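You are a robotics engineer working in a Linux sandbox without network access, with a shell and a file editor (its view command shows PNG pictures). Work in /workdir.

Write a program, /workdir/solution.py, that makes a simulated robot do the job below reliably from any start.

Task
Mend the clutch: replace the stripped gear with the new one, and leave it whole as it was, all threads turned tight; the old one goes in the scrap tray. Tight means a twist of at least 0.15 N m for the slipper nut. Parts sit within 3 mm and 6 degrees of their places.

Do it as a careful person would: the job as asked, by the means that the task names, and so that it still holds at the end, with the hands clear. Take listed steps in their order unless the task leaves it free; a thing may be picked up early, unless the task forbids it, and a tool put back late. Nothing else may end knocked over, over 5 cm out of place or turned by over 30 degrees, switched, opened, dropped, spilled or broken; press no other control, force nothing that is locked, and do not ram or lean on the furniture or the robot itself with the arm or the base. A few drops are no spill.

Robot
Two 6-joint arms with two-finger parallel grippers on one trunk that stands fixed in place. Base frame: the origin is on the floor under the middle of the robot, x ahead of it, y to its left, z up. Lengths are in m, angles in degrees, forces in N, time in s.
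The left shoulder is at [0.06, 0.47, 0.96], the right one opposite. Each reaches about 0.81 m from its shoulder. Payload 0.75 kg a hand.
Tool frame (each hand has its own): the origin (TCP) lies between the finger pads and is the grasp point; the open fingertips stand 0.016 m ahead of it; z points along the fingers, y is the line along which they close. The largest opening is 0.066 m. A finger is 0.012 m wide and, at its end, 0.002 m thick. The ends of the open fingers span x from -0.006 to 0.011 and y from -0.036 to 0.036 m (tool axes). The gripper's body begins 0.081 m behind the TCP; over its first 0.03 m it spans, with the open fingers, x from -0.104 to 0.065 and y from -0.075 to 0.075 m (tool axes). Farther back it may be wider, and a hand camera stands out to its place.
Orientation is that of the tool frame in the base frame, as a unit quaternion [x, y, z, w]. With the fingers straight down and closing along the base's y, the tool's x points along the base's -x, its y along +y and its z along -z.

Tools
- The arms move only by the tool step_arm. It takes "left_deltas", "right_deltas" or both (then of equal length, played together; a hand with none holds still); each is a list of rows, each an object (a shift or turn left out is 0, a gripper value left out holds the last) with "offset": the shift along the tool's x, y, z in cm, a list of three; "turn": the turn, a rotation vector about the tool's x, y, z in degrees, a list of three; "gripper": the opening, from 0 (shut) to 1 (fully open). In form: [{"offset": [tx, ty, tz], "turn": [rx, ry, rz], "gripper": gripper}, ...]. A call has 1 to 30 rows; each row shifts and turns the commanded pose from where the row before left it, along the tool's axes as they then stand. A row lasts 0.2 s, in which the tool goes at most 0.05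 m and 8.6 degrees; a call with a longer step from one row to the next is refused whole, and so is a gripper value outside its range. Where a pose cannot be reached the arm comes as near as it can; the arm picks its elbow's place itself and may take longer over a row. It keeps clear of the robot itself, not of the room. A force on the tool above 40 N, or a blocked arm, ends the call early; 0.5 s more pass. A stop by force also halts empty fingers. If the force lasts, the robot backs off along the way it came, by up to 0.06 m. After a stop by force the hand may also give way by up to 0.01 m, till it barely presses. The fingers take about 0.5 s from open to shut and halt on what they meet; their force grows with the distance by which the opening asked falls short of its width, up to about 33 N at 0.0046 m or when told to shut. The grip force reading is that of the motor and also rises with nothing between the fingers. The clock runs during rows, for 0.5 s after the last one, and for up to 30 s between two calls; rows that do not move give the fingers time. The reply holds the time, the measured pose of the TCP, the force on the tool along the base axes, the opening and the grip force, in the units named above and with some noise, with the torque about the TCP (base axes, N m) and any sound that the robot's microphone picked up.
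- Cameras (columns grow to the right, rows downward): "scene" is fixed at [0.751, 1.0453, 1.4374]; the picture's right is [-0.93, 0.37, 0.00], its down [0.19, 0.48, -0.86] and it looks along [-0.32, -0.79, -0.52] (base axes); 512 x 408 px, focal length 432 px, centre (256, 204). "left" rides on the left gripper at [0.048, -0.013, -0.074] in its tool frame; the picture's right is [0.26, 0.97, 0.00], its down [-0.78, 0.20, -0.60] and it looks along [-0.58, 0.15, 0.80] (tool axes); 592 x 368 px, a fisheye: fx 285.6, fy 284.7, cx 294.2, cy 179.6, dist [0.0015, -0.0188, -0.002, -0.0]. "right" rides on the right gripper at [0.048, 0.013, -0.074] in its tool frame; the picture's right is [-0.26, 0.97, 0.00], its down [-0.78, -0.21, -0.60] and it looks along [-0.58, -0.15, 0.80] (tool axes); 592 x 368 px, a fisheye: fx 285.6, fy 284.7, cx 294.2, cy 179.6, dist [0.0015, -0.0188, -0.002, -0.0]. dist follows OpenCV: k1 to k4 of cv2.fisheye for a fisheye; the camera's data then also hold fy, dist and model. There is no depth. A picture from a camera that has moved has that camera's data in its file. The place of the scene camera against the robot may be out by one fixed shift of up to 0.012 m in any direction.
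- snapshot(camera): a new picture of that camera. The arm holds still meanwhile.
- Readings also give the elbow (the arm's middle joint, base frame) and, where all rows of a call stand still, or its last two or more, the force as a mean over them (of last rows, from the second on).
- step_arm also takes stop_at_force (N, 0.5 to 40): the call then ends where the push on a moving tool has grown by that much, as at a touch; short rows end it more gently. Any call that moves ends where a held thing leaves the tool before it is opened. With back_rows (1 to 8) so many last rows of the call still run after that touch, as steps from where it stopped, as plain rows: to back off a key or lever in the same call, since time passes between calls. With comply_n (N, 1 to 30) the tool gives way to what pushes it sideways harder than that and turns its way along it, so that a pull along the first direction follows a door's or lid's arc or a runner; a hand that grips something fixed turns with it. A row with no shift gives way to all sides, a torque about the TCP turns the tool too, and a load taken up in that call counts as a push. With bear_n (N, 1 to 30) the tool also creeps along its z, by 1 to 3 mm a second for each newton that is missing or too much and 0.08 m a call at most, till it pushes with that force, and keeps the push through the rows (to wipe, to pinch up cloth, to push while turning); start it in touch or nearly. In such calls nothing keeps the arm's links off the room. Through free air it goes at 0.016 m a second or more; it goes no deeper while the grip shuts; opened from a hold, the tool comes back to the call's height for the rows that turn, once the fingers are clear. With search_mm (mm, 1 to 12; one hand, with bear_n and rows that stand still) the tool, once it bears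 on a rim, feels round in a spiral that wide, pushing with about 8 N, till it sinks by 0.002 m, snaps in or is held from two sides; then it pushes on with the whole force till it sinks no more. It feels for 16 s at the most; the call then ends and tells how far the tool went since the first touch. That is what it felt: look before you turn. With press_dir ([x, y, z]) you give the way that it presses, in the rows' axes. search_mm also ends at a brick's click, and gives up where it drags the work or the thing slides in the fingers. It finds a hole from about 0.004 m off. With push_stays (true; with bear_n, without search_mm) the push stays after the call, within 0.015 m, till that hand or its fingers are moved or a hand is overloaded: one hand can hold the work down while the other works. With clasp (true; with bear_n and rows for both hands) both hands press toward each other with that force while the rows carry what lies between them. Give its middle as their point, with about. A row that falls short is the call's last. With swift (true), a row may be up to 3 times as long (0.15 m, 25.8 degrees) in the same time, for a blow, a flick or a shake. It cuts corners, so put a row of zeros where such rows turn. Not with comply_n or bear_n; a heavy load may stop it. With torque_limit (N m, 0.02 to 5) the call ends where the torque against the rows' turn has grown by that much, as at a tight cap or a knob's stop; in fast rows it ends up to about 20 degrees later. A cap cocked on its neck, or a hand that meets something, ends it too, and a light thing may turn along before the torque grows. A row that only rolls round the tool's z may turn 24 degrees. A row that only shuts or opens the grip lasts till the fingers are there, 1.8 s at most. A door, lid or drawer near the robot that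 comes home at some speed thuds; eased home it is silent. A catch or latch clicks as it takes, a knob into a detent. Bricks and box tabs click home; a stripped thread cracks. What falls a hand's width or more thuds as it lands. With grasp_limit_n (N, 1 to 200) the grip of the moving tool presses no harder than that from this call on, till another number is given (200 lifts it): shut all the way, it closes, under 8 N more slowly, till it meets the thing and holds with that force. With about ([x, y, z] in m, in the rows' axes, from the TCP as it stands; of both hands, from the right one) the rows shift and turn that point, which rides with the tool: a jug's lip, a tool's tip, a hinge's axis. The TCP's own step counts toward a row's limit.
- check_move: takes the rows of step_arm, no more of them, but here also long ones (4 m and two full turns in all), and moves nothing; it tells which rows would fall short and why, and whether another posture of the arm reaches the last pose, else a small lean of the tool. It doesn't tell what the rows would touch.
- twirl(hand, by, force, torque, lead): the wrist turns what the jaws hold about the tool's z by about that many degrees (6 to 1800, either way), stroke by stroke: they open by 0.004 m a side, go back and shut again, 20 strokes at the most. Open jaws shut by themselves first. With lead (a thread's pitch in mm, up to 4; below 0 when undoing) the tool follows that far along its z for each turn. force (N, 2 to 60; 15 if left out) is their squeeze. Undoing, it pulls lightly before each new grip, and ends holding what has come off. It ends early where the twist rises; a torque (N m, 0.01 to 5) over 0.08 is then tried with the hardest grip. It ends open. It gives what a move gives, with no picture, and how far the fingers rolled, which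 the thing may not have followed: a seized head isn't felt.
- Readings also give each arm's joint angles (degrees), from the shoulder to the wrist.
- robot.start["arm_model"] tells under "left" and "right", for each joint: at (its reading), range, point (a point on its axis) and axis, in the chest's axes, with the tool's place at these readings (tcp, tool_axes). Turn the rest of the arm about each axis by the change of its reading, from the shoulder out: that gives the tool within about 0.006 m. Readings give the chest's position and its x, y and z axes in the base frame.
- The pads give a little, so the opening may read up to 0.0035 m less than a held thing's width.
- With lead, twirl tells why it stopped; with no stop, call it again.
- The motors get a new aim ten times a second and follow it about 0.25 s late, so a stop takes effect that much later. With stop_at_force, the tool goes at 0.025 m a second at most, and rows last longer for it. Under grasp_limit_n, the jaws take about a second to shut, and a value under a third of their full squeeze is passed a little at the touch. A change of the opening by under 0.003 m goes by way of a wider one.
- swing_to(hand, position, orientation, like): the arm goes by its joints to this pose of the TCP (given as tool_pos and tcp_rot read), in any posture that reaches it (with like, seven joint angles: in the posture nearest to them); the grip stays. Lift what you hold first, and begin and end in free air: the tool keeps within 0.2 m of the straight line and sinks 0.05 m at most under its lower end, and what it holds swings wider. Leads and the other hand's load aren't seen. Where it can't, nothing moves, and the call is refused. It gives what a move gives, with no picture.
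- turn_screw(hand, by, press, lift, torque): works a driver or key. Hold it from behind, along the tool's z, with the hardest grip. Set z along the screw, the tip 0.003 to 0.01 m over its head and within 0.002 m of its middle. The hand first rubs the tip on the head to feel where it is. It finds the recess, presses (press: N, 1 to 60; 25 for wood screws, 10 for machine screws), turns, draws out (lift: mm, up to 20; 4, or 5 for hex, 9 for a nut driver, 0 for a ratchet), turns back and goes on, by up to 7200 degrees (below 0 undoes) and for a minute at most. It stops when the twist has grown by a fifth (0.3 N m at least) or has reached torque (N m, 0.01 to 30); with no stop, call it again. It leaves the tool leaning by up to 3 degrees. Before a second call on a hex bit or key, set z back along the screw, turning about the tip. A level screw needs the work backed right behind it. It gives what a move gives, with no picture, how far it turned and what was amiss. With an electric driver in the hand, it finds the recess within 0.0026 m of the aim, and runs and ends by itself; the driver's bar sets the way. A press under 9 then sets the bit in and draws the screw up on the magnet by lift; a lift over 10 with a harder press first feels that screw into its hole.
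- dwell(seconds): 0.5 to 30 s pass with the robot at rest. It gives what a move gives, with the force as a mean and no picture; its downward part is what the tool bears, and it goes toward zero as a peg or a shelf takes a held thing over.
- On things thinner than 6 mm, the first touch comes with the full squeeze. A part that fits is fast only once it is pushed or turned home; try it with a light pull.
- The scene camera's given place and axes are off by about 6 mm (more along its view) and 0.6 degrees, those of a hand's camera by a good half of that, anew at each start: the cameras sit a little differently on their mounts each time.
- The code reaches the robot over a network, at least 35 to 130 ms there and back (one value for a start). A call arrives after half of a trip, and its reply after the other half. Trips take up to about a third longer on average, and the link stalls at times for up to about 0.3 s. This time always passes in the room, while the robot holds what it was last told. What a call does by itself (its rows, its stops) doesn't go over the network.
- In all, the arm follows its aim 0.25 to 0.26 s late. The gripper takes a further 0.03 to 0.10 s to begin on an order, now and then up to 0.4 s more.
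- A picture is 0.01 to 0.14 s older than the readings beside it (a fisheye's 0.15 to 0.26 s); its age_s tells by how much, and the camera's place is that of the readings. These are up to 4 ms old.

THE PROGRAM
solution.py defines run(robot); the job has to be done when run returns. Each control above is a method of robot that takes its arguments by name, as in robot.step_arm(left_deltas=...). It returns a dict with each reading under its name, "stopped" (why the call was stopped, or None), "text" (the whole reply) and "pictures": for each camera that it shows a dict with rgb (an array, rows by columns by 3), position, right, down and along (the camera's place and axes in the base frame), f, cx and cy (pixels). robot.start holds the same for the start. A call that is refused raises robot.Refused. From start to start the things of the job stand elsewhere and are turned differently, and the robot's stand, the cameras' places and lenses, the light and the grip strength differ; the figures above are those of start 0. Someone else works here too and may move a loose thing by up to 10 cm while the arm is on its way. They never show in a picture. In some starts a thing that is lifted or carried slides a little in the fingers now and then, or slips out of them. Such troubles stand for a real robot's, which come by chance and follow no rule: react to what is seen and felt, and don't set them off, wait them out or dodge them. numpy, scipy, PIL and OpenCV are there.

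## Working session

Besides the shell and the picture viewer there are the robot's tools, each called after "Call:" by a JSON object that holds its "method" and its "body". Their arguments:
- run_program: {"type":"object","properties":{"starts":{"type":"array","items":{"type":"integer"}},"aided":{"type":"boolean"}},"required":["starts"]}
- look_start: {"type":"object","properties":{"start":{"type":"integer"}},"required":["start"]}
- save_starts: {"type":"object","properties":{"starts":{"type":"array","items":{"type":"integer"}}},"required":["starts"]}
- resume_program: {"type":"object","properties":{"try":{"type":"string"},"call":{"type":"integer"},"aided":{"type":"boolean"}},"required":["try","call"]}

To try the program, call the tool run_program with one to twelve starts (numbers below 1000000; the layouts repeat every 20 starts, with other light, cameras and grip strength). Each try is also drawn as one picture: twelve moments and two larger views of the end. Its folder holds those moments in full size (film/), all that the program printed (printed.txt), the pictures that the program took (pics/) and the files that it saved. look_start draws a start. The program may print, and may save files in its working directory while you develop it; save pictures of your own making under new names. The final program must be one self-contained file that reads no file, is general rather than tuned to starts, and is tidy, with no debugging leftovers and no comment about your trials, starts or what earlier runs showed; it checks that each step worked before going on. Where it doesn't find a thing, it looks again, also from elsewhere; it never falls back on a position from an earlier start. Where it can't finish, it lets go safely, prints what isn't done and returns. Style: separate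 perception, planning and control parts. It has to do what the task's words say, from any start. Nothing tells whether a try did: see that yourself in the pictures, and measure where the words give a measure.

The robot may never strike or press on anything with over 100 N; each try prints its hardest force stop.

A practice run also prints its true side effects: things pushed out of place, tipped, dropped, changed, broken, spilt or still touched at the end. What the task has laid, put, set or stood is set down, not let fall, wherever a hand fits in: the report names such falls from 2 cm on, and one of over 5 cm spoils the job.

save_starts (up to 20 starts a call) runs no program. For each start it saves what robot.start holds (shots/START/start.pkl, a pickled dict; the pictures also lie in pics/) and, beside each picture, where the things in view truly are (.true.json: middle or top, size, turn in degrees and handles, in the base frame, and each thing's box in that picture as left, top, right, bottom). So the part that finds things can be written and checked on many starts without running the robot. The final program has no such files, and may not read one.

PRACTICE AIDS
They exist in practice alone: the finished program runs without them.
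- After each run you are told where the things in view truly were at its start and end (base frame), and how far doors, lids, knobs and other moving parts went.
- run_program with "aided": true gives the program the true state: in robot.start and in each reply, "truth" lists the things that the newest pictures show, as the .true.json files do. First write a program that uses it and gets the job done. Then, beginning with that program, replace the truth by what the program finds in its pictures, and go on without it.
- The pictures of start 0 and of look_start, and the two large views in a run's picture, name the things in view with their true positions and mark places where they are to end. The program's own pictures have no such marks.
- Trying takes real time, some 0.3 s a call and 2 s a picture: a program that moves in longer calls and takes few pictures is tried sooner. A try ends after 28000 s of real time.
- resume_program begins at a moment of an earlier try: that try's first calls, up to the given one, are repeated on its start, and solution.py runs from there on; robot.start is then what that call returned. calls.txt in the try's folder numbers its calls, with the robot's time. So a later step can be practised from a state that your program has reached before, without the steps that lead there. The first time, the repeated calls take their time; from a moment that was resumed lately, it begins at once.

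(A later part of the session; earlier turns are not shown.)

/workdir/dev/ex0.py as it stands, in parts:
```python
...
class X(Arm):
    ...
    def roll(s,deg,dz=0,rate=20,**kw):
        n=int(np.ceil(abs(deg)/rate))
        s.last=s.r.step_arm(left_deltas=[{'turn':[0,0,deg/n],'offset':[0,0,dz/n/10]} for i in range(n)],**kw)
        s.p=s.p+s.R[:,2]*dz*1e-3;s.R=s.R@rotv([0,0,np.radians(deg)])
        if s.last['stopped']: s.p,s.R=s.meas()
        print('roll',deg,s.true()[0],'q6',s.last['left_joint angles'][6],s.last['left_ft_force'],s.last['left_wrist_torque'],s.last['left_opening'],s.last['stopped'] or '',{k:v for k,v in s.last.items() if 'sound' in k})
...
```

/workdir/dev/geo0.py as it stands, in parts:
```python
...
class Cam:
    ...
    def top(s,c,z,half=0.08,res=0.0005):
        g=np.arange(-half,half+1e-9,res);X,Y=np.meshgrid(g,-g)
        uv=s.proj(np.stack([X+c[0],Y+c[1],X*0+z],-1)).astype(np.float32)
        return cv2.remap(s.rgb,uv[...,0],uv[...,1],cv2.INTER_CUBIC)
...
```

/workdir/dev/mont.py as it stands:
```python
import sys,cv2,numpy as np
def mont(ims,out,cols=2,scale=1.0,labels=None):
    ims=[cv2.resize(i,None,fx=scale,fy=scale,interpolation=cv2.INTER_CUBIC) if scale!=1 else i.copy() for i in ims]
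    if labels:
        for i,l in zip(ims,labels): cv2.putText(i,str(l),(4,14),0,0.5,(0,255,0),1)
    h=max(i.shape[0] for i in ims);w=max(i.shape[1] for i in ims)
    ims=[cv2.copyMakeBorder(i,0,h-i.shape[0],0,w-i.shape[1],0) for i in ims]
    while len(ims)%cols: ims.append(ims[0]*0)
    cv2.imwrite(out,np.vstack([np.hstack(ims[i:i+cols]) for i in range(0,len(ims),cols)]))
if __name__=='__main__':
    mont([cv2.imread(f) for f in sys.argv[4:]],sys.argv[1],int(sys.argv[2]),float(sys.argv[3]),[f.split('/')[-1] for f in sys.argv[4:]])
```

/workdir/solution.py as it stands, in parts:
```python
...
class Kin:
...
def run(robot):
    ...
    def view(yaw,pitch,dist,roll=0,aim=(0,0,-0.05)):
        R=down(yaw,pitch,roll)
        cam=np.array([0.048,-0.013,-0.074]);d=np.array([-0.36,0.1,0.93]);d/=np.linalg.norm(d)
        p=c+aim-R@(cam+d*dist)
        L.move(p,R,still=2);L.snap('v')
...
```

View /tmp/m.png

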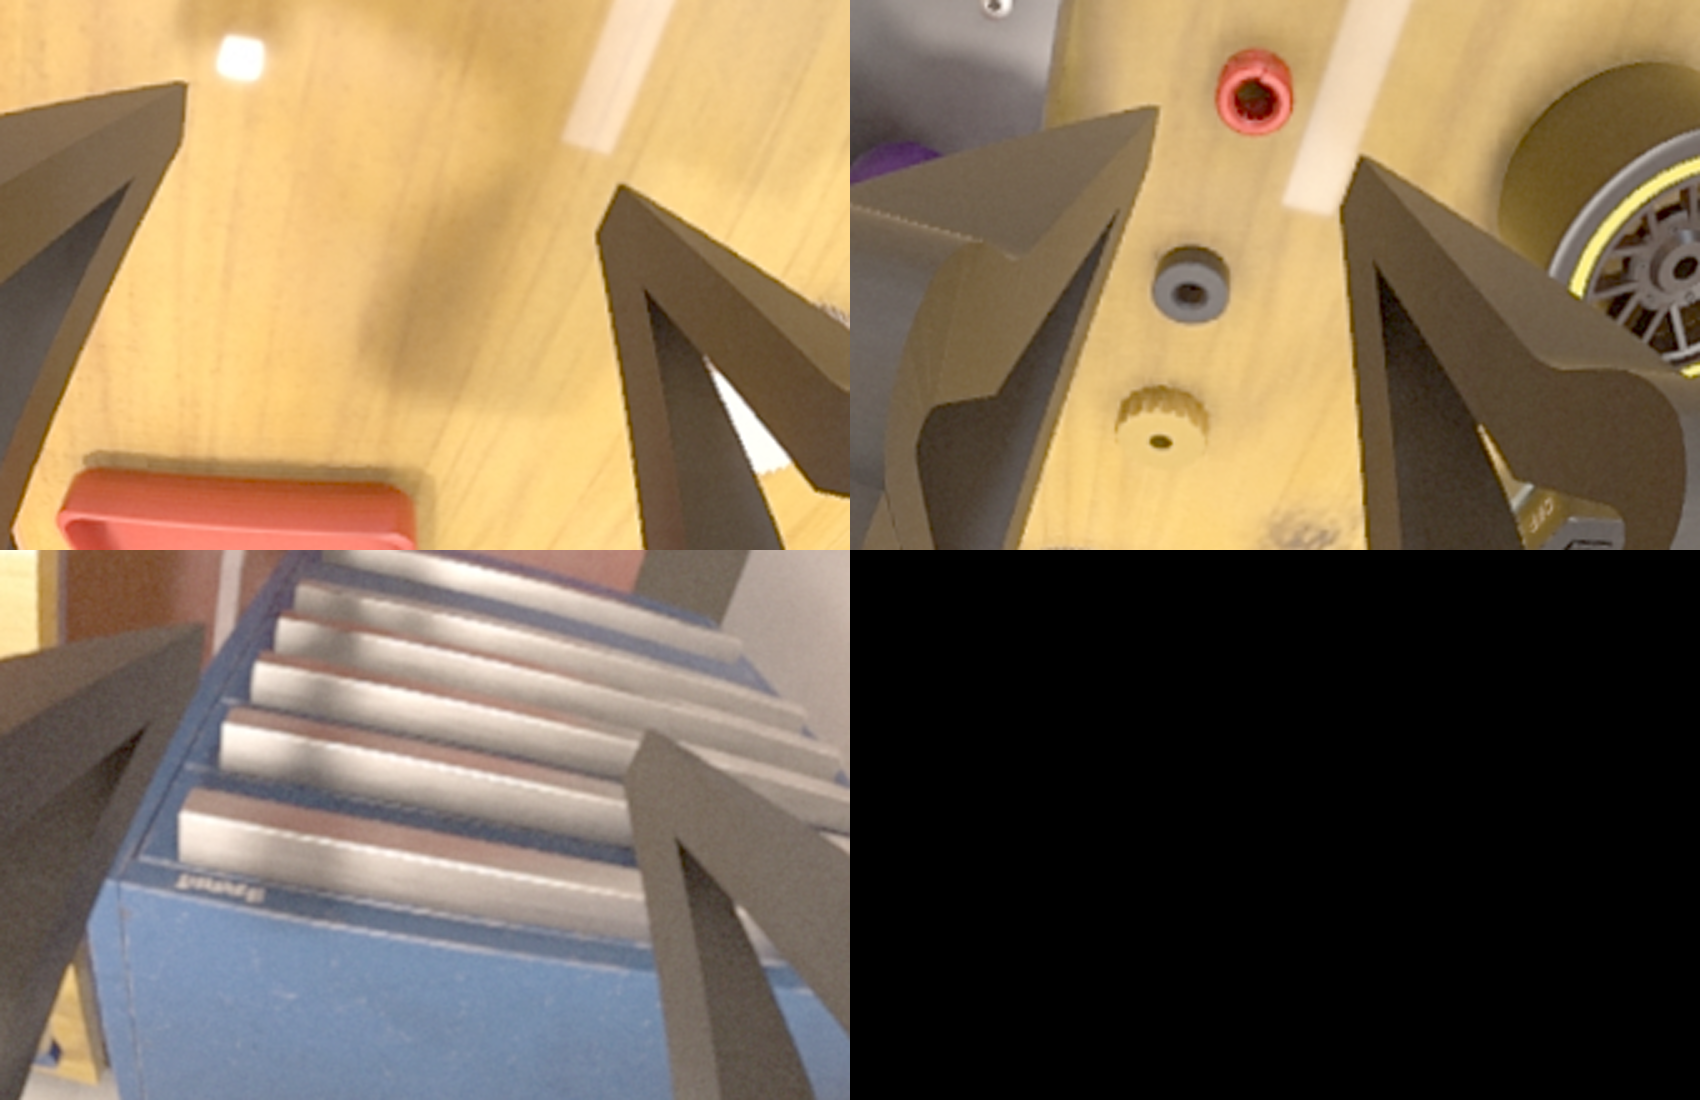

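```bash
mkdir -p /workdir/src && cd /workdir && cat > src/a_geometry.py <<'E'
"""Replace the stripped gear of a slipper clutch.

The hand camera and the arm are calibrated against the gearbox; then the nut is
unscrewed, the stack is laid out on the bench, the gears are exchanged and the
stack is rebuilt and tightened.

Lengths are in mm and angles in degrees.  A pose is a 4x4 matrix.  The bench
frame is the robot's base frame with z counted from the bench top.
"""
from collections import namedtuple
from dataclasses import dataclass

import cv2
import numpy as np
from scipy.optimize import least_squares
from scipy.spatial.transform import Rotation

# ======================================================================
# Geometry
# ======================================================================


def twist(values):
    """Pose from a shift (first three values) and a rotation vector."""
    pose = np.eye(4)
    pose[:3, :3] = cv2.Rodrigues(np.radians(np.asarray(values[3:], float)))[0]
    pose[:3, 3] = values[:3]
    return pose


def untwist(pose):
    turned = Rotation.from_matrix(pose[:3, :3]).as_rotvec(degrees=True)
    return np.concatenate([pose[:3, 3], turned])


def shift(x=0.0, y=0.0, z=0.0):
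    return twist((x, y, z, 0, 0, 0))


def turn(x=0.0, y=0.0, z=0.0):
    return twist((0, 0, 0, x, y, z))


def frame(origin, axes):
    """Pose from an origin and three roughly orthonormal axes."""
    pose = shift(*origin)
    pose[:3, :3] = Rotation.from_matrix(np.transpose(axes)).as_matrix()
    return pose


def inverse(pose):
    return np.linalg.inv(pose)


def carry(pose, points):
    return np.asarray(points, float) @ pose[:3, :3].T + pose[:3, 3]


def length(vectors):
    return np.linalg.norm(vectors, axis=-1)


def unit(vectors):
    return vectors / np.maximum(length(vectors), 1e-9)[..., None]


def bearing(vector):
    return np.degrees(np.arctan2(vector[1], vector[0]))


def wrapped(angle):
    return (angle + 180) % 360 - 180


def tilt(pose):
    """Angle between a pose's z and the vertical."""
    return np.degrees(np.arccos(np.clip(pose[2, 2], -1, 1)))


def downward(yaw=0.0, lean=0.0):
    """Tool pointing down, its camera facing `yaw` and its tips leaning that way."""
    return turn(z=yaw) @ turn(y=180 - lean)


def circle(radius, height=0.0, count=24):
    angle = np.linspace(0, 2 * np.pi, count, endpoint=False)
    return np.stack([radius * np.cos(angle), radius * np.sin(angle), np.full(count, height)], -1)


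def line(first, last, count):
    return np.linspace(np.asarray(first, float), np.asarray(last, float), count)


def grid(half, step, height=0.0):
    """Square grid of points in a level plane, indexed [y, x]."""
    ticks = np.arange(-round(half / step), round(half / step) + 1) * step
    x, y = np.meshgrid(ticks, ticks)
    return np.stack([x, y, np.full(x.shape, float(height))], -1)


class Linkage:
    """Kinematics of one arm, with the corrections that calibration finds."""

    def __init__(self, start, side):
        model = start["arm_model"][side]
        chest = frame(1000 * np.asarray(start["chest position"]), start["chest axes"])
        self.side = side
        self.used = length(np.asarray(model["axis"], float)) > 0.5
        self.home = np.asarray(model["at"], float)[self.used]
        self.limits = np.asarray(model["range"], float)[self.used]
        self.pivots = carry(chest, 1000 * np.asarray(model["point"])[self.used])
        self.axes = unit(np.asarray(model["axis"], float)[self.used]) @ chest[:3, :3].T
        self.home_tool = chest @ frame(1000 * np.asarray(model["tcp"]), model["tool_axes"])
        picture = start["pictures"][side]
        eye = frame(1000 * np.asarray(picture["position"]),
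                    [picture["right"], picture["down"], picture["along"]])
        self.given_mount = inverse(self.chain(self.read(start))[0]) @ eye
        self.mount = self.given_mount
        self.offsets = np.zeros(6)
        self.base = shift(z=-USUAL_BENCH_HEIGHT)

    def chain(self, joints):
        """Uncorrected tool pose in the base frame, and its Jacobian."""
        pose, pivots, axes = np.eye(4), [], []
        for pivot, axis, angle in zip(self.pivots, self.axes, joints - self.home):
            pivots.append(carry(pose, pivot))
            axes.append(pose[:3, :3] @ axis)
            link = turn(*(axis * angle))
            link[:3, 3] = pivot - link[:3, :3] @ pivot
            pose = pose @ link
        pose = pose @ self.home_tool
        sweep = np.radians(np.cross(axes, pose[:3, 3] - pivots))
        return pose, np.hstack([sweep, axes]).T

    @staticmethod
    def gap(goal, pose):
        return np.concatenate([goal[:3, 3] - pose[:3, 3], untwist(goal @ inverse(pose))[3:]])

    def told(self, reply):
        """Tool pose as the robot reports it."""
        axes = Rotation.from_quat(reply[self.side + "_tcp_rot"]).as_matrix().T
        return frame(1000 * np.asarray(reply[self.side + "_tool_pos"]), axes)

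    def read(self, reply):
        """Joint readings, sharpened by the more finely rounded tool pose."""
        joints = np.asarray(reply[self.side + "_joint angles"], float)[self.used]
        pose, jacobian = self.chain(joints)
        gap = self.gap(self.told(reply), pose)
        return joints + np.linalg.solve(jacobian.T @ jacobian + np.eye(6), jacobian.T @ gap)

    def tool(self, joints):
        """True tool pose in the bench frame."""
        return self.base @ self.chain(joints + self.offsets)[0]

    def solve(self, tool, near):
        """Joint readings near the given ones for a true tool pose, or None."""
        goal, joints = inverse(self.base) @ tool, near + self.offsets
        for _ in range(40):
            pose, jacobian = self.chain(joints)
            gap = self.gap(goal, pose)
            if np.abs(gap).max() < 0.01:
                return joints - self.offsets
            step = np.linalg.solve(jacobian.T @ jacobian + 1e-3 * np.eye(6), jacobian.T @ gap)
            joints = joints + step * min(1.0, 25 / np.abs(step).max())
        return None
E
cat > src/b_model.py <<'E'


# ======================================================================
# What the things look like
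# ======================================================================

USUAL_BENCH_HEIGHT = 850.0      # where the search begins; the true height is measured


@dataclass(frozen=True)
class Part:
    """A round part of the clutch; its frame lies in the middle of its underside."""
    name: str
    colour: str
    discs: tuple        # (radius, bottom, top) of each cylinder, from below
    bore: float         # radius
    seat: float         # height of the underside when the clutch is whole

    @property
    def radius(self):
        return self.discs[0][0]

    @property
    def height(self):
        return self.discs[-1][2]


OLD_GEAR = Part("stripped gear", "tan", ((26.0, 0, 8),), 3.2, 61.0)
NEW_GEAR = Part("new gear", "white", ((26.0, 0, 8),), 3.2, 61.0)
PLATE = Part("pressure plate", "blue", ((17.3, 0, 3), (8.0, 3, 12)), 3.3, 69.0)
SPRING = Part("spring", "red", ((7.0, 0, 14),), 4.5, 81.0)
RETAINER = Part("spring retainer", "black", ((8.4, 0, 8),), 4.0, 95.0)
NUT = Part("slipper nut", "brass", ((12.3, 0, 10),), 3.2, 103.0)

# Gearbox frame: origin on the bench under the shaft, x toward the pinion.
SHAFT_TOP = 113.0
BASE_CORNERS = np.array([(-42, -62, 12), (62, -62, 12), (62, 62, 12), (-42, 62, 12)], float)
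SCREWS = np.array([(-30, -50, 15.3), (50, -50, 15.3), (50, 50, 15.3), (-30, 50, 15.3),
                   (-14, 36, 49.3), (0, 36, 49.3), (35, -12.5, 52.2), (35, 12.5, 52.2)])
MOTOR_PLATE = np.array([(42, -16, 50), (42, 16, 50), (28, -18, 50), (28, 18, 50), (48, 0, 50)], float)
GEARBOX_DISCS = np.array([      # x, y, z and radius of level discs that fill its bulk
    (0, 0, 47, 22), (18, 0, 49, 22), (32, 0, 49, 23), (35, 0, 30, 16), (35, 0, 69, 10),
    (35, 0, 61, 10), (-6, 22, 46, 24), (-6, 22, 28, 24), (0, 0, 28, 20), (0, 0, 61, 18)], float)

# Tool frame, with y counted outward from a finger's inner face.
FINGER_END = 16.0
FINGER_OUTLINE = np.array([(20, 14, -16), (6, 2, 16), (6, 0, 16), (-6, 0, 16), (-20, 0, -16)], float)
FINGER_ROOT = np.array([(36, 0, -45), (36, 30, -45), (-36, 0, -55), (-36, 30, -70), (0, 30, -70)], float)
E
cat > src/c_perception.py <<'E'


# ======================================================================
# Perception
# ======================================================================

Marks = namedtuple("Marks", "points pixels normals noise")
Marks.__doc__ = "Model points, each seen on a line through a pixel, with that line's normal."
Fit = namedtuple("Fit", "pose weight misses")
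Fit.__doc__ = "A fitted pose, the root of its information matrix and each mark's miss in pixels."


def joined(groups):
    return Marks(*(np.concatenate(column) for column in zip(*groups)))


def ramp(values, low, high):
    return np.clip((values - low) / (high - low), 0, 1)


class View:
    """A picture of a hand camera, with the arm's posture when it was taken."""

    def __init__(self, picture, linkage, joints, opening):
        self.rgb = np.asarray(picture["rgb"], np.float32)
        self.grey = self.rgb.mean(axis=2)
        self.focal = np.array([picture["f"], picture["fy"]])
        self.centre = np.array([picture["cx"], picture["cy"]])
        self.lens = np.append(np.asarray(picture["dist"], float)[::-1], 1.0)
        self.linkage, self.joints, self.opening = linkage, joints, opening
        self.place()

    def place(self):
        """Work out where the camera stood, by the arm's present calibration."""
        self.tool = self.linkage.tool(self.joints)
        self.eye = self.tool @ self.linkage.mount
        self.open = np.zeros(self.grey.shape, np.float32)
        cv2.circle(self.open, np.int32(self.centre), int(self.focal[0]), 1.0, -1)
        for side in (-1, 1):
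            corners = self.finger(np.vstack([FINGER_OUTLINE, FINGER_ROOT]), side)
            chords = line(corners[:, None], corners[None], 6).reshape(-1, 3)
            hull = cv2.convexHull(np.int32(np.round(self.project(carry(self.tool, chords)))))
            cv2.fillConvexPoly(self.open, hull, 0.0)
        self.open = cv2.erode(self.open, np.ones((5, 5)), borderValue=0)

    def finger(self, points, side):
        return (points + (0, self.opening / 2, 0)) * (1, side, 1)

    def project(self, points):
        rays = (np.asarray(points, float) - self.eye[:3, 3]) @ self.eye[:3, :3]
        across = np.maximum(length(rays[..., :2]), 1e-9)
        angle = np.minimum(np.arctan2(across, rays[..., 2]), 1.5)
        scale = angle * np.polyval(self.lens, angle ** 2) / across
        return rays[..., :2] * scale[..., None] * self.focal + self.centre

    @staticmethod
    def pick(image, pixels, method=cv2.INTER_LINEAR):
        """Values of an image at any array of pixels."""
        flat = np.float32(pixels).reshape(-1, 2)
        rows = np.resize(flat, (len(flat) // 512 + 1, 512, 2))
        values = cv2.remap(image, rows, None, method).reshape(-1, *image.shape[2:])
        return values[:len(flat)].reshape(pixels.shape[:-1] + image.shape[2:])

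    def at(self, image, points):
        return self.pick(image, self.project(points))

    def sees(self, points, discs=()):
        """Which points lie in the picture, hidden neither by a finger nor by level discs."""
        seen = self.at(self.open, points) > 0.5
        sight = self.eye[:3, 3] - points
        for x, y, z, radius in discs:
            share = (z - points[..., 2]) / sight[..., 2]
            crossing = points[..., :2] + sight[..., :2] * share[..., None]
            seen &= (z < points[..., 2] + 0.5) | (length(crossing - (x, y)) > radius)
        return seen

    def likeness(self, colour):
        """How well each pixel matches a named colour, from 0 to 1."""
        hue, tint, light = cv2.split(cv2.cvtColor(cv2.blur(self.rgb, (3, 3)), cv2.COLOR_RGB2HSV))

        def near(middle, width):
            return ramp(np.abs(wrapped(hue - middle)), width + 6, width)

        rules = {
            "wood": lambda: near(40, 16) * ramp(tint, 0.25, 0.4) * ramp(light, 50, 75),
            "grey": lambda: ramp(tint, 0.42, 0.3),
            "orange": lambda: near(22, 8) * ramp(tint, 0.3, 0.45) * ramp(light, 90, 130),
            "red": lambda: near(0, 12) * ramp(tint, 0.35, 0.5) * ramp(light, 30, 50),
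            "blue": lambda: near(212, 25) * ramp(tint, 0.15, 0.3),
            "white": lambda: ramp(tint, 0.36, 0.26) * ramp(light, 110, 150),
            "black": lambda: ramp(light * (0.6 + tint), 125, 90),
            "tan": lambda: near(34, 14) * ramp(tint, 0.66, 0.56) * ramp(tint, 0.12, 0.22),
            "brass": lambda: near(42, 18) * ramp(tint, 0.15, 0.3) * ramp(light, 50, 80),
        }
        return np.float32(rules[colour]())


def placed_discs(pose, discs):
    discs = np.asarray(discs, float).reshape(-1, 4)
    return np.column_stack([carry(pose, discs[:, :3]), discs[:, 3]])


def part_discs(part, pose, margin=0.0):
    return placed_discs(pose, [(0, 0, z, radius + margin) for radius, *ends in part.discs for z in ends])


def seek_edges(view, image, pose, points, tangents, reach, least, noise):
    """Find, across each model edge, where the image falls most steeply going outward.

    Tangents run anticlockwise as the camera sees them.  In a colour image any change counts.
    """
    pixels = view.project(carry(pose, points))
    along = unit(view.project(carry(pose, points + 0.1 * unit(tangents))) - pixels)
    normals = along[:, ::-1] * (-1, 1)
    steps = np.arange(-reach - 1, reach + 1.1, 0.5)
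    probes = pixels[:, None] + normals[:, None] * steps[:, None]
    profile = sum(view.pick(image, probes + aside * along[:, None], cv2.INTER_CUBIC)
                  for aside in (-1, 0, 1)) / 3
    fall = profile[:, :-2] - profile[:, 2:]
    fall = length(fall) if fall.ndim == 3 else fall
    rows, best = np.arange(len(points)), 1 + fall[:, 1:-1].argmax(axis=1)
    before, peak, after = (fall[rows, best + k] for k in (-1, 0, 1))
    found = (peak > least) & (peak >= np.maximum(before, after))
    offset = steps[best + 1] + 0.25 * (after - before) / np.maximum(2 * peak - before - after, 1e-6)
    pixels = pixels + normals * offset[:, None]
    return Marks(points[found], pixels[found], normals[found], np.full(found.sum(), noise))


def seek_screws(view, pose, screws, reach):
    """Find the dark sockets of bright screw heads, within `reach` mm of where they belong."""
    groups = [Marks(np.zeros((0, 3)), np.zeros((0, 2)), np.zeros((0, 2)), np.zeros(0))]
    for screw in screws:
        spots = screw + grid(reach, 0.125)
        socket = view.pick(view.grey, view.project(carry(pose, spots)), cv2.INTER_CUBIC)
        head = view.at(view.grey, carry(pose, spots[:, :, None] + circle(1.9, count=12)))
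        score = cv2.GaussianBlur(np.sort(head)[..., :8].mean(axis=2) - socket, (0, 0), 2.5)
        best = np.unravel_index(score.argmax(), score.shape)
        if score[best] > 3 and 0 < min(best) and max(best) < len(score) - 1:
            pixel = view.project(carry(pose, spots[best]))
            noise = 0.2 + 2.0 / score[best]
            groups.append(Marks(np.array([screw] * 2), np.array([pixel] * 2), np.eye(2), np.full(2, noise)))
    return joined(groups)


def misses(view, pose, marks):
    return np.sum((view.project(carry(pose, marks.points)) - marks.pixels) * marks.normals, axis=1)


def fit_pose(view, marks, pose, expected, spread):
    """Robustly fit a pose to marks; `spread` tells how far it may lie from the expected one."""
    pull = np.diag(1.0 / np.asarray(spread, float))
    for leniency in (8, 4, 2, 2, 2):
        miss = misses(view, pose, marks)
        slopes = np.stack([misses(view, pose @ twist(0.01 * axis), marks) - miss for axis in np.eye(6)], 1)
        weights = 1 / np.hypot(marks.noise, miss / leniency)
        system = np.vstack([100 * slopes * weights[:, None], pull])
        errors = np.concatenate([miss * weights, pull @ untwist(inverse(expected) @ pose)])
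        pose = pose @ twist(np.linalg.lstsq(system, -errors, rcond=None)[0])
    return Fit(pose, np.linalg.qr(system, mode="r"), np.abs(misses(view, pose, marks)))


def polygon_edges(corners, count, closed=True):
    """Points and tangents along the sides of a polygon, short of its corners."""
    sides = list(zip(corners, np.roll(corners, -1, axis=0)))[:None if closed else -1]
    points = np.vstack([line(first, last, count + 2)[1:-1] for first, last in sides])
    return points, np.repeat([last - first for first, last in sides], count, axis=0)


def peaks(score, count, apart):
    """Indices of the highest maxima of a map that lie `apart` cells from each other."""
    score = np.array(score, np.float32)
    for _ in range(count):
        row, column = np.unravel_index(score.argmax(), score.shape)
        yield row, column
        cv2.circle(score, (int(column), int(row)), int(apart), -1e9, -1)


def fit_gearbox(view, expected, spread, stack, hiding=(), reaches=(6, 3)):
    """Refine the gearbox's pose from its base outline and screws; None if they are not there."""
    pose = expected
    points, tangents = polygon_edges(BASE_CORNERS, 20)
    grey = view.likeness("grey")
    blueness = view.rgb[..., 2] / (view.rgb[..., 0] + 20)
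    for reach in (*reaches, None):
        discs = [*placed_discs(pose, GEARBOX_DISCS), *hiding]
        for part in stack:
            discs.extend(part_discs(part, pose @ shift(z=part.seat), 1.5))
        seen = view.sees(carry(pose, points), discs)
        if reach:
            edges = seek_edges(view, blueness, pose, points[seen], tangents[seen], reach, 0.04, 1.0)
            groups = [edges]
        else:
            edges = seek_edges(view, view.rgb, pose, points[seen], tangents[seen], 1.5, 8, 0.7)
            screws = seek_screws(view, pose, SCREWS[view.sees(carry(pose, SCREWS), discs)], 2.0)
            groups = [screws, edges]
        if PLATE in stack:
            rim = circle(PLATE.radius, PLATE.seat + PLATE.discs[0][2])
            rim = rim[view.sees(carry(pose, rim), discs)]
            blue = view.rgb[..., 2] - view.rgb[..., 0]
            groups.append(seek_edges(view, blue, pose, rim, np.cross((0, 0, 1), rim), reach or 2, 10, 1.5))
        if NUT in stack and not reach:
            bore = circle(NUT.bore, SHAFT_TOP, 12)
            bore = bore[view.sees(carry(pose, bore))]
            groups.append(seek_edges(view, -view.grey, pose, bore, np.cross((0, 0, 1), bore), 2.5, 8, 0.5))
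        fit = fit_pose(view, joined(groups), pose, expected, spread)
        pose = fit.pose
    matched = fit.misses < 1.0
    screw_count = matched[:len(screws.points)].reshape(-1, 2).all(axis=1).sum()
    edge_count = matched[len(screws.points):][:len(edges.points)].sum()
    view.debug = (joined(groups), fit, screw_count, edge_count, seen.sum())
    return fit if screw_count >= 2 and edge_count >= max(12, 0.6 * seen.sum()) else None


def find_gearbox(view, stack, spread):
    """Search the whole picture for the gearbox's grey base on the wood."""
    step, height = 4.0, BASE_CORNERS[0, 2]
    spots = grid(400, step, height) + (*view.eye[:2, 3], 0)
    seen = np.float32(view.sees(spots))
    wood = (2 * view.at(view.likeness("wood"), spots) - 1) * seen
    grey = (2 * view.at(view.likeness("grey"), spots) - 1) * seen
    middle, half = BASE_CORNERS.mean(axis=0), np.ptp(BASE_CORNERS, axis=0)[:2] / 2
    yaws, scores = np.arange(0, 180, 6), []
    for yaw in yaws:
        outside = (np.abs(carry(turn(z=-yaw), grid(100, step))[..., :2]) - half).max(axis=2)
        inner, outer = np.float32(np.abs(outside + 8) < 8), np.float32(np.abs(outside - 8) < 8)
        scores.append(cv2.filter2D(grey, -1, inner / inner.sum()) + cv2.filter2D(wood, -1, outer / outer.sum()))
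    orange = view.likeness("orange")
    for cell in peaks(np.max(scores, axis=0), 3, 12):
        yaw = yaws[np.argmax(scores, axis=0)[cell]]
        for quarter in (0, 180, 90, 270):
            guess = shift(*spots[cell]) @ turn(z=yaw + quarter) @ shift(*-middle)
            fit = fit_gearbox(view, guess, spread, stack, reaches=(12, 6, 3))
            if fit and view.at(orange, carry(fit.pose, MOTOR_PLATE)).max() > 0.5:
                return fit
    return None
E
cat > dev/lib.py <<'E'
import sys,glob,pickle,types,os
os.environ['OMP_NUM_THREADS']='1'
sys.path.insert(0,'/workdir/dev')
from mont import mont
S=types.ModuleType('S');sys.modules['S']=S
for f in sorted(glob.glob('/workdir/src/[a-y]*.py')): exec(compile(open(f).read(),f,'exec'),S.__dict__)
from S import *
np.set_printoptions(precision=2,suppress=True,linewidth=200)
def oldlog(run,start=None):
    L=pickle.load(open(f'/workdir/runs/{run}/log.pkl','rb'))
    st=pickle.load(open('/workdir/shots/%s/start.pkl'%run.split('start')[1],'rb'))
    K=Linkage(st,'left');V=[]
    for tag,cam,snap,last in L:
        if cam!='left' or 'left' not in snap.get('pictures',{}): continue
        v=View(snap['pictures']['left'],K,K.read(last),1000*last['left_opening']);v.tag=tag;v.truth={t['name']:t for t in snap.get('truth',[])};V.append(v)
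    return K,V
def draw(v,centre,size=200,z=3,pts=(),marks=None,gamma=1):
    c=np.round(centre)-size//2
    M=np.float32([[z,0,-c[0]*z+(z-1)/2],[0,z,-c[1]*z+(z-1)/2]])
    im=np.uint8(np.clip(cv2.warpAffine(255*(v.rgb[...,::-1]/255)**gamma*(0.8+0.2*v.open[...,None]),M,(size*z,size*z),flags=cv2.INTER_CUBIC),0,255)).copy()
    f=lambda p:tuple(np.int32(np.round((M[:,:2]@p+M[:,2])*8)))
    if marks is not None:
        for p in marks.pixels: cv2.circle(im,f(p),10,(255,0,255),-1,cv2.LINE_AA,3)
    for p in (v.project(pts) if len(pts) else ()): cv2.circle(im,f(p),7,(0,255,0),-1,cv2.LINE_AA,3)
    return im
E
cat > /tmp/a.py <<'E'
import sys;sys.path.insert(0,'dev')
from lib import *
import time
ST=[OLD_GEAR,PLATE,SPRING,RETAINER,NUT];ims=[];lab=[]
for s in (9,1,2,3,14,10):
    K,V=oldlog(f'012_start{s}')
    for i,v in enumerate(V):
        t=time.time();f=find_gearbox(v,ST,(30,30,20,4,4,15))
        print(s,v.tag,None if f is None else untwist(f.pose),*v.debug[2:],'%.1f'%(time.time()-t))
        if i in(1,5) : ims.append(draw(v,v.project(carry(v.debug[1].pose,(0,0,40))),200,2,carry(v.debug[1].pose,v.debug[0].points),v.debug[0]));lab.append(s)
mont(ims,'/tmp/m.png',4,1,lab)
E
python /tmp/a.py
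```

```text
9 start [292.34  77.9   -2.26   1.29   5.3   -1.67] 3 42 44 0.3
9 s [287.85  90.15 -15.11   2.25   4.61  -2.02] 3 53 63 0.2
9 s None 0 3 53 0.7
9 v [305.69  86.    -9.3    2.17   4.22  -1.29] 5 40 43 0.2
9 v [311.71  89.53  -9.36   3.62   3.69   0.  ] 6 65 68 0.3
9 v [310.54  77.08  -0.68   2.6    4.32  -1.54] 5 58 60 0.3
9 v [315.66  74.76   2.87   2.43   4.29  -1.55] 4 61 66 0.3
9 v [305.93  82.5    6.04   1.9    5.44  -1.76] 7 64 68 0.3
9 v [314.26  85.16   3.08   2.05   5.21  -1.09] 6 49 54 0.3
1 start None 0 24 63 0.7
1 s None 0 31 59 0.8
1 s [436.93 180.13   6.02   3.5   -3.26   0.51] 3 57 57 0.2
1 v [420.93 177.59  -8.     4.56  -2.13  -1.33] 4 54 54 0.2
1 v [428.55 163.43   3.31   3.32  -3.16  -1.47] 5 68 69 0.2
1 v None 0 16 16 0.8
1 v [435.4  167.76   1.21   3.87  -3.25  -0.6 ] 3 58 60 0.2
1 v [445.49 169.25   0.57  -5.15  -2.45 179.39] 5 64 69 0.3
1 v [426.74 177.17  -1.8    4.5   -2.67  -1.08] 5 34 42 0.2
2 start None 0 24 71 0.9
2 s [319.73 200.06  -3.27   3.79   0.56   3.23] 2 66 72 0.2
2 s None 0 22 60 0.8
2 v [318.25 187.13  -7.11   3.23   1.76   1.74] 4 48 49 0.3
2 v [323.25 190.64  -1.77   3.8   -0.03   2.89] 6 68 68 0.2
2 v [315.75 185.89   3.38   4.64   0.81   2.4 ] 5 55 58 0.3
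2 v [315.51 179.13   4.12   4.49   1.28   2.28] 4 62 67 0.3
2 v [320.77 188.49   4.69   4.74   0.7    2.21] 6 69 72 0.2
2 v [324.17 181.12   2.26   3.8    1.19   2.21] 5 37 43 0.4
3 start None 0 20 58 0.8
3 s None 1 33 68 0.8
3 s None 0 19 38 0.7
3 v None 0 29 31 0.8
3 v [371.77 121.07  -0.14   1.51  -1.12   1.22] 4 66 69 0.2
3 v [ 389.26  119.52    1.62    2.3     3.92 -178.48] 3 53 62 0.3
3 v [372.08 115.69   1.19   2.68  -0.85   1.53] 4 57 62 0.5
3 v None 0 43 57 0.9
3 v [375.62 122.71  -0.14   2.59  -0.41   1.21] 4 45 46 0.5
14 start None 0 26 44 0.8
14 s [376.19 259.03  14.81   0.38  -2.7    0.01] 3 66 71 0.6
14 s None 0 0 46 0.9
14 v [370.02 269.07   8.5    0.82  -2.03  -0.8 ] 4 57 57 0.2
14 v [369.07 259.69  12.95   0.73  -2.63  -0.99] 6 67 69 0.2
14 v [372.42 258.33  11.42   1.39  -2.16  -0.89] 6 56 58 0.2
14 v [374.65 257.84  11.26   1.64  -1.5   -0.98] 4 44 48 0.2
14 v [372.56 261.57  10.38   1.02  -2.08  -0.93] 6 69 73 0.2
14 v [374.46 265.02  10.12   0.68  -1.42  -1.  ] 5 45 49 0.2
10 start [359.71  97.32   0.8   -1.72  -1.33  -2.45] 3 57 60 0.3
10 s None 0 22 57 0.8
10 s None 0 18 44 0.7
10 v [361.13 109.07   0.25  -0.59  -0.74  -2.8 ] 3 55 56 0.2
10 v [361.15 103.27  -0.21  -0.3   -0.67  -2.51] 5 69 69 0.2
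10 v [385.92  99.74   0.73  -2.38   1.92 177.32] 2 56 61 0.2
10 v [372.33 102.95   0.48   0.17  -0.78  -2.71] 3 43 48 0.4
10 v [359.7  105.94   0.58  -1.06   0.33  -2.36] 7 70 72 0.3
10 v [365.71 114.2    0.78  -0.29   0.66  -2.77] 5 50 52 0.2
```

View /tmp/m.png

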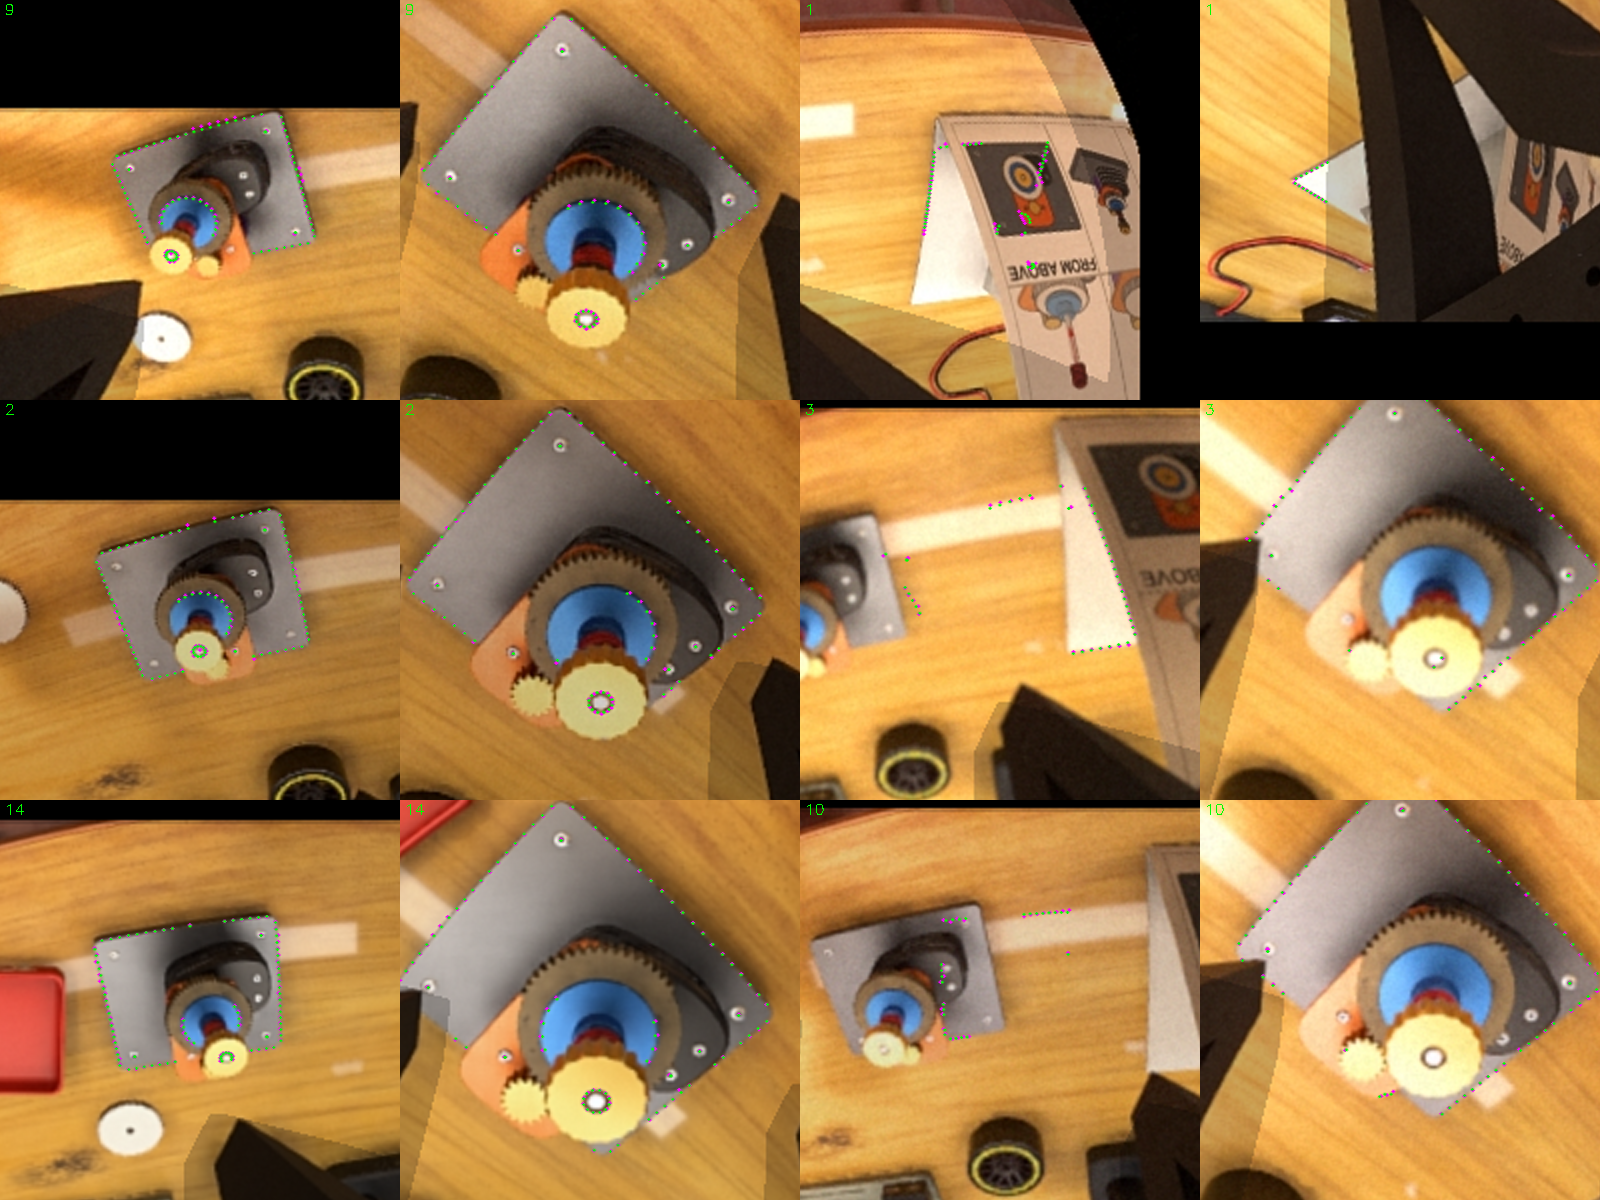

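```bash
cd /workdir && python - <<'E'
import re
s=open('src/c_perception.py').read()
s=s[:s.index('def fit_gearbox')]
s=s.replace('''    def sees(self, points, discs=()):
        """Which points lie in the picture, hidden neither by a finger nor by level discs."""
        seen = self.at(self.open, points) > 0.5
        sight = self.eye[:3, 3] - points
''','''    def sees(self, points, pose=np.eye(4), discs=()):
        """Which points of a frame are in the picture, behind no finger and none of its level discs."""
        seen = self.at(self.open, carry(pose, points)) > 0.5
        sight = carry(inverse(pose), self.eye[:3, 3]) - points
''')
s=s.replace('''def placed_discs(pose, discs):
    discs = np.asarray(discs, float).reshape(-1, 4)
    return np.column_stack([carry(pose, discs[:, :3]), discs[:, 3]])


def part_discs(part, pose, margin=0.0):
    return placed_discs(pose, [(0, 0, z, radius + margin) for radius, *ends in part.discs for z in ends])
''','''def part_discs(part, pose, margin=0.0):
    """The end faces of a part's cylinders as (x, y, z, radius)."""
    return [(*carry(pose, (0, 0, z)), radius + margin) for radius, *ends in part.discs for z in ends]
''')
s=s.replace('''Fit = namedtuple("Fit", "pose weight misses")
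Fit.__doc__ = "A fitted pose, the root of its information matrix and each mark's miss in pixels."
''','''Fit = namedtuple("Fit", "view pose doubt support")
Fit.__doc__ = "A pose fitted in a view, its covariance and the share of marks that bear it out."
''')
s=s.replace('''    return Fit(pose, np.linalg.qr(system, mode="r"), np.abs(misses(view, pose, marks)))''','''    return pose, np.linalg.inv(system.T @ system)


def hits(view, pose, marks):
    return np.sum(np.abs(misses(view, pose, marks)) < 1.0)''')
s+='''def fit_fingers(view):
    """Fit the tool frame to the outline of the two dark fingers."""
    outlines = [polygon_edges(view.finger(FINGER_OUTLINE, side)[::side], 12, closed=False) for side in (-1, 1)]
    points, tangents = (np.vstack(column) for column in zip(*outlines))
    points, tangents = points[length(tangents) > 5], tangents[length(tangents) > 5]
    points, tangents = carry(shift(*-view.linkage.mount[:3, 3]), points), tangents
    expected = pose = view.tool @ shift(*view.linkage.mount[:3, 3])
    dark = ramp(view.grey, 75, 35)
    for image, reach, least in ((dark, 24, 0.2), (dark, 12, 0.2), (dark, 5, 0.2), (-view.grey, 2.5, 15)):
        marks = seek_edges(view, image, pose, points, tangents, reach, least, 0.5)
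        pose, doubt = fit_pose(view, marks, pose, expected, (8, 8, 8, 1, 1, 1))
    view.debug = (marks, pose)
    return Fit(view, pose, doubt, hits(view, pose, marks) / len(points))


def fit_gearbox(view, expected, spread, stack, hiding=(), reaches=(6, 3), screws_needed=2):
    """Refine the gearbox's pose from its base outline, its screws and the parts on its shaft."""
    pose = expected
    points, tangents = polygon_edges(BASE_CORNERS, 20)
    paleness = view.rgb[..., 2] / (view.rgb[..., 0] + 20)
    discs = [*GEARBOX_DISCS, *hiding]
    for part in stack:
        discs += part_discs(part, shift(z=part.seat), 1.0)
    for reach in (*reaches, None):
        seen = view.sees(points, pose, discs)
        if reach:
            groups = [seek_edges(view, paleness, pose, points[seen], tangents[seen], reach, 0.04, 1.0)]
        else:
            groups = [seek_edges(view, view.rgb, pose, points[seen], tangents[seen], 1.5, 8, 0.7),
                      seek_screws(view, pose, SCREWS[view.sees(SCREWS, pose, discs)], 2.0)]
        if PLATE in stack:
            rim = circle(PLATE.radius, PLATE.seat + PLATE.discs[0][2])
            rim = rim[view.sees(rim, pose, discs)]
            blue = view.rgb[..., 2] - view.rgb[..., 0]
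            groups.append(seek_edges(view, blue, pose, rim, np.cross((0, 0, 1), rim), reach or 2, 10, 1.5))
        if NUT in stack and not reach:
            bore = circle(NUT.bore, SHAFT_TOP, 12)
            bore = bore[view.sees(bore, pose)]
            groups.append(seek_edges(view, -view.grey, pose, bore, np.cross((0, 0, 1), bore), 2.5, 8, 0.5))
        pose, doubt = fit_pose(view, joined(groups), pose, expected, spread)
    view.debug = (joined(groups), pose, groups)
    enough = hits(view, pose, groups[1]) >= 2 * screws_needed
    return Fit(view, pose, doubt, enough * hits(view, pose, groups[0]) / max(seen.sum(), 20))


def find_gearbox(view, stack, spread):
    """Search a whole picture for the grey base with its orange motor plate; a pose or None."""
    step, height = 4.0, BASE_CORNERS[0, 2]
    spots = grid(400, step, height) + (*view.eye[:2, 3], 0)
    seen = np.float32(view.sees(spots))
    wood = (2 * view.at(view.likeness("wood"), spots) - 1) * seen
    grey = (2 * view.at(view.likeness("grey"), spots) - 1) * seen
    middle, half = BASE_CORNERS.mean(axis=0), np.ptp(BASE_CORNERS, axis=0)[:2] / 2
    yaws, scores = np.arange(0, 180, 6), []
    for yaw in yaws:
        outside = (np.abs(carry(turn(z=-yaw), grid(100, step))[..., :2]) - half).max(axis=2)
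        inner, outer = np.float32(np.abs(outside + 8) < 8), np.float32(np.abs(outside - 8) < 8)
        scores.append(cv2.filter2D(grey, -1, inner / inner.sum()) + cv2.filter2D(wood, -1, outer / outer.sum()))
    orange, best, best_score = view.likeness("orange"), None, 0.0
    for cell in peaks(np.max(scores, axis=0), 3, 12):
        for yaw in yaws[np.argmax(scores, axis=0)[cell]] + np.arange(0, 360, 90):
            guess = shift(*spots[cell]) @ turn(z=yaw) @ shift(*-middle)
            fit = fit_gearbox(view, guess, spread, stack, reaches=(12, 6, 3), screws_needed=0)
            plate = view.at(orange, carry(fit.pose, MOTOR_PLATE)).mean()
            housing = view.at(view.likeness("grey") - orange, carry(fit.pose, SCREWS[4:6])).mean()
            score = fit.support + plate + 0.5 * housing
            if fit.support > 0.65 and plate > 0.1 and score > best_score:
                best, best_score = fit.pose, score
                view.dbg = (fit.support, plate, housing)
    return best


def calibrate(linkage, gearbox_fits, finger_fits):
    """Set an arm's joint offsets and camera mount so that all its views agree.

    Returns the gearbox's pose and, for each view of it, how far it disagrees.
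    """
    floor = np.diag([0.1, 0.1, 0.1, 0.05, 0.05, 0.05]) ** 2

    def condensed(fit):
        return inverse(fit.pose) @ fit.view.eye, np.linalg.cholesky(np.linalg.inv(fit.doubt + floor)).T

    boxes = [(fit.view.joints, *condensed(fit)) for fit in gearbox_fits]
    fingers = [condensed(fit) for fit in finger_fits]
    guess, given = gearbox_fits[0].pose, linkage.given_mount
    level = shift(*guess[:3, 3]) @ turn(z=bearing(guess[:, 0]))
    spread = np.array([1, 1, 1, 4, 4, 4] + [4, 4, 4, 0.7, 0.7, 0.7] + [50, 50, 50, 0.7, 0.7, 20])

    def errors(values):
        mount, box = given @ twist(values[6:12]), level @ twist(values[12:])
        rows = [weight @ untwist(seen @ inverse(linkage.base @ linkage.chain(joints + values[:6])[0] @ mount) @ box)
                for joints, seen, weight in boxes]
        rows += [weight @ untwist(seen @ inverse(mount) @ shift(*given[:3, 3])) / np.sqrt(len(fingers))
                 for seen, weight in fingers]
        return np.concatenate(rows + [values / spread])

    result = least_squares(errors, np.zeros(18), method="lm")
    result = least_squares(errors, result.x, loss="soft_l1", f_scale=2.0, max_nfev=10)
    linkage.offsets, linkage.mount = result.x[:6], given @ twist(result.x[6:12])
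    linkage.debug = result
    return level @ twist(result.x[12:]), length(result.fun[:6 * len(boxes)].reshape(-1, 6))
'''
s=s.replace('view.linkage.mount[:3, 3]','view.linkage.given_mount[:3, 3]')
open('src/c_perception.py','w').write(s)
s=open('src/b_model.py').read()
s=re.sub(r'MOTOR_PLATE = .*\n','MOTOR_PLATE = (circle(17, 50) + (35, 0, 0))[np.arange(-7, 8)]\n',s)
open('src/b_model.py','w').write(s)
E
cat > /tmp/a.py <<'E'
import sys;sys.path.insert(0,'dev')
from lib import *
import time
ST=[OLD_GEAR,PLATE,SPRING,RETAINER,NUT];ims=[];lab=[];CAL={}
for run in ['003_start0']+[f'012_start{s}' for s in (9,1,2,3,14,10)]:
    K,V=oldlog(run);F=[];o=[]
    for i,v in enumerate(V):
        p=find_gearbox(v,ST,(30,30,20,4,4,15))
        o.append('-' if p is None else '%d/%.1f/%.1f/%.1f'%(untwist(p)[5],*v.dbg))
        if p is not None and v.tag=='v':
            f=fit_gearbox(v,p,(50,50,50,20,20,20),ST,reaches=(3,))
            if f.support>0.6:F.append(f)
    print(run,*o)
    G,e=calibrate(K,F,[])
    print('  ',len(F),K.debug.x[:12],untwist(G),e);CAL[run]=(K.offsets,K.mount,G)
pickle.dump(CAL,open('/tmp/cal.pkl','wb'))
E
python /tmp/a.py
```

```text
003_start0 176/0.9/0.6/1.0 3/1.0/0.4/1.0 3/1.0/0.5/1.0 3/1.0/0.7/1.0 3/0.9/0.8/1.0 3/0.9/1.0/1.0 2/0.8/0.8/1.0 2/0.9/0.3/1.0 3/1.0/0.4/1.0 3/0.8/0.6/1.0 3/1.0/0.9/1.0 3/1.0/1.0/1.0 -176/0.9/0.5/1.0 2/0.7/0.2/1.0 3/1.0/0.7/0.3 3/1.0/0.4/1.0 - -88/0.8/0.2/0.8 3/1.0/0.1/1.0 3/0.9/0.7/1.0 3/1.0/0.7/1.0 2/0.9/0.2/1.0 2/1.0/0.6/1.0 3/0.9/0.7/1.0 5/1.0/0.2/1.0 -
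   20 [-1.19 -2.92 -0.13 -3.12  1.03 -7.12  8.82 -5.11 -4.57 -1.08 -0.12 -1.02] [331.88 167.4   20.5   -3.07  -3.6   -1.8 ] [   7.71   15.2    21.64   27.26   31.31   46.26   40.01   23.52   14.72   32.49   38.64 1683.21   27.97    7.52    8.04   27.99   16.85   35.32   31.71    9.09]
012_start9 -1/1.0/0.7/1.0 -2/0.8/0.6/1.0 -95/0.7/0.5/0.0 -1/0.9/0.7/1.0 0/0.9/0.7/1.0 -1/1.0/0.6/1.0 -1/0.9/0.8/0.5 -1/0.9/0.8/1.0 -1/0.9/1.0/0.4
   6 [ 0.06 -0.17 -0.62 -2.57 -4.18  3.66 -1.95  4.61  3.62 -0.16  0.19  0.08] [341.34  63.     6.3   -0.75   0.01   2.29] [3.81 2.76 5.09 2.21 3.98 2.26]
012_start1 0/0.9/0.2/1.0 0/1.0/0.5/1.0 0/1.0/0.4/1.0 -1/1.0/0.7/1.0 -1/1.0/0.7/1.0 179/0.9/0.2/1.0 179/0.8/0.6/1.0 -9/0.8/0.5/1.0 -1/0.8/0.3/1.0
   4 [  50.    -96.23   37.65 -108.35    6.58   86.22   10.05 -144.87 -134.38  -63.51   -9.95  -10.51] [ 208.38  630.57  488.08  -86.54 -124.71   35.48] [125.56 464.89 615.36 317.02]
012_start2 - 3/0.9/0.5/1.0 4/0.8/0.1/1.0 1/1.0/0.7/1.0 2/1.0/0.5/1.0 2/0.9/0.5/1.0 2/0.9/0.9/-0.2 2/1.0/0.7/1.0 2/0.9/1.0/0.2
   6 [-0.03 -0.06 -0.32  1.42 -3.45 -2.94 -3.26  0.92  3.8   0.27 -0.26  0.01] [329.19 158.07   1.17   0.41  -0.37  -0.57] [2.94 2.07 1.03 1.12 3.24 2.76]
012_start3 -178/0.9/0.1/0.0 1/0.9/0.4/1.0 1/1.0/0.5/1.0 0/0.9/0.6/1.0 1/1.0/0.6/1.0 -178/0.9/0.1/1.0 1/0.9/0.7/-0.0 -7/0.7/0.4/0.8 1/1.0/0.9/1.0
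   4 [  12.71   40.68   71.    -74.22  -13.71  193.44  -31.59 -202.45   93.06  -29.02    2.84   -4.11] [ 470.04  685.62 -177.85   17.8   -66.21   45.95] [ 286.72 1023.03  517.88  376.07]
012_start14 0/0.8/0.4/1.0 0/0.9/0.4/1.0 - 0/1.0/0.7/1.0 0/1.0/0.5/1.0 0/0.9/0.5/1.0 0/0.9/1.0/0.0 0/0.9/0.7/1.0 0/0.9/1.0/1.0
   6 [-0.04  0.23  0.45  1.78  0.53 -0.04  0.33 -1.2  10.57  0.57 -0.01 -0.02] [361.8  256.39  -3.15   0.32   0.28  -0.71] [2.86 3.25 1.63 2.87 3.03 1.8 ]
012_start10 -2/1.0/0.3/1.0 -2/0.9/0.5/1.0 -2/1.0/0.5/1.0 -2/1.0/0.7/1.0 -2/1.0/0.6/1.0 177/0.9/0.2/1.0 176/0.7/0.5/1.0 177/1.0/0.3/1.0 176/0.7/0.7/1.0
   4 [   1.02  134.53    8.84 -151.17  -19.26  205.56   28.12 -218.39  -92.43  -62.37  -10.8   -16.89] [  58.33  614.   -556.24   28.25   -4.26  -18.66] [611.95 672.9  755.88 481.66]
```

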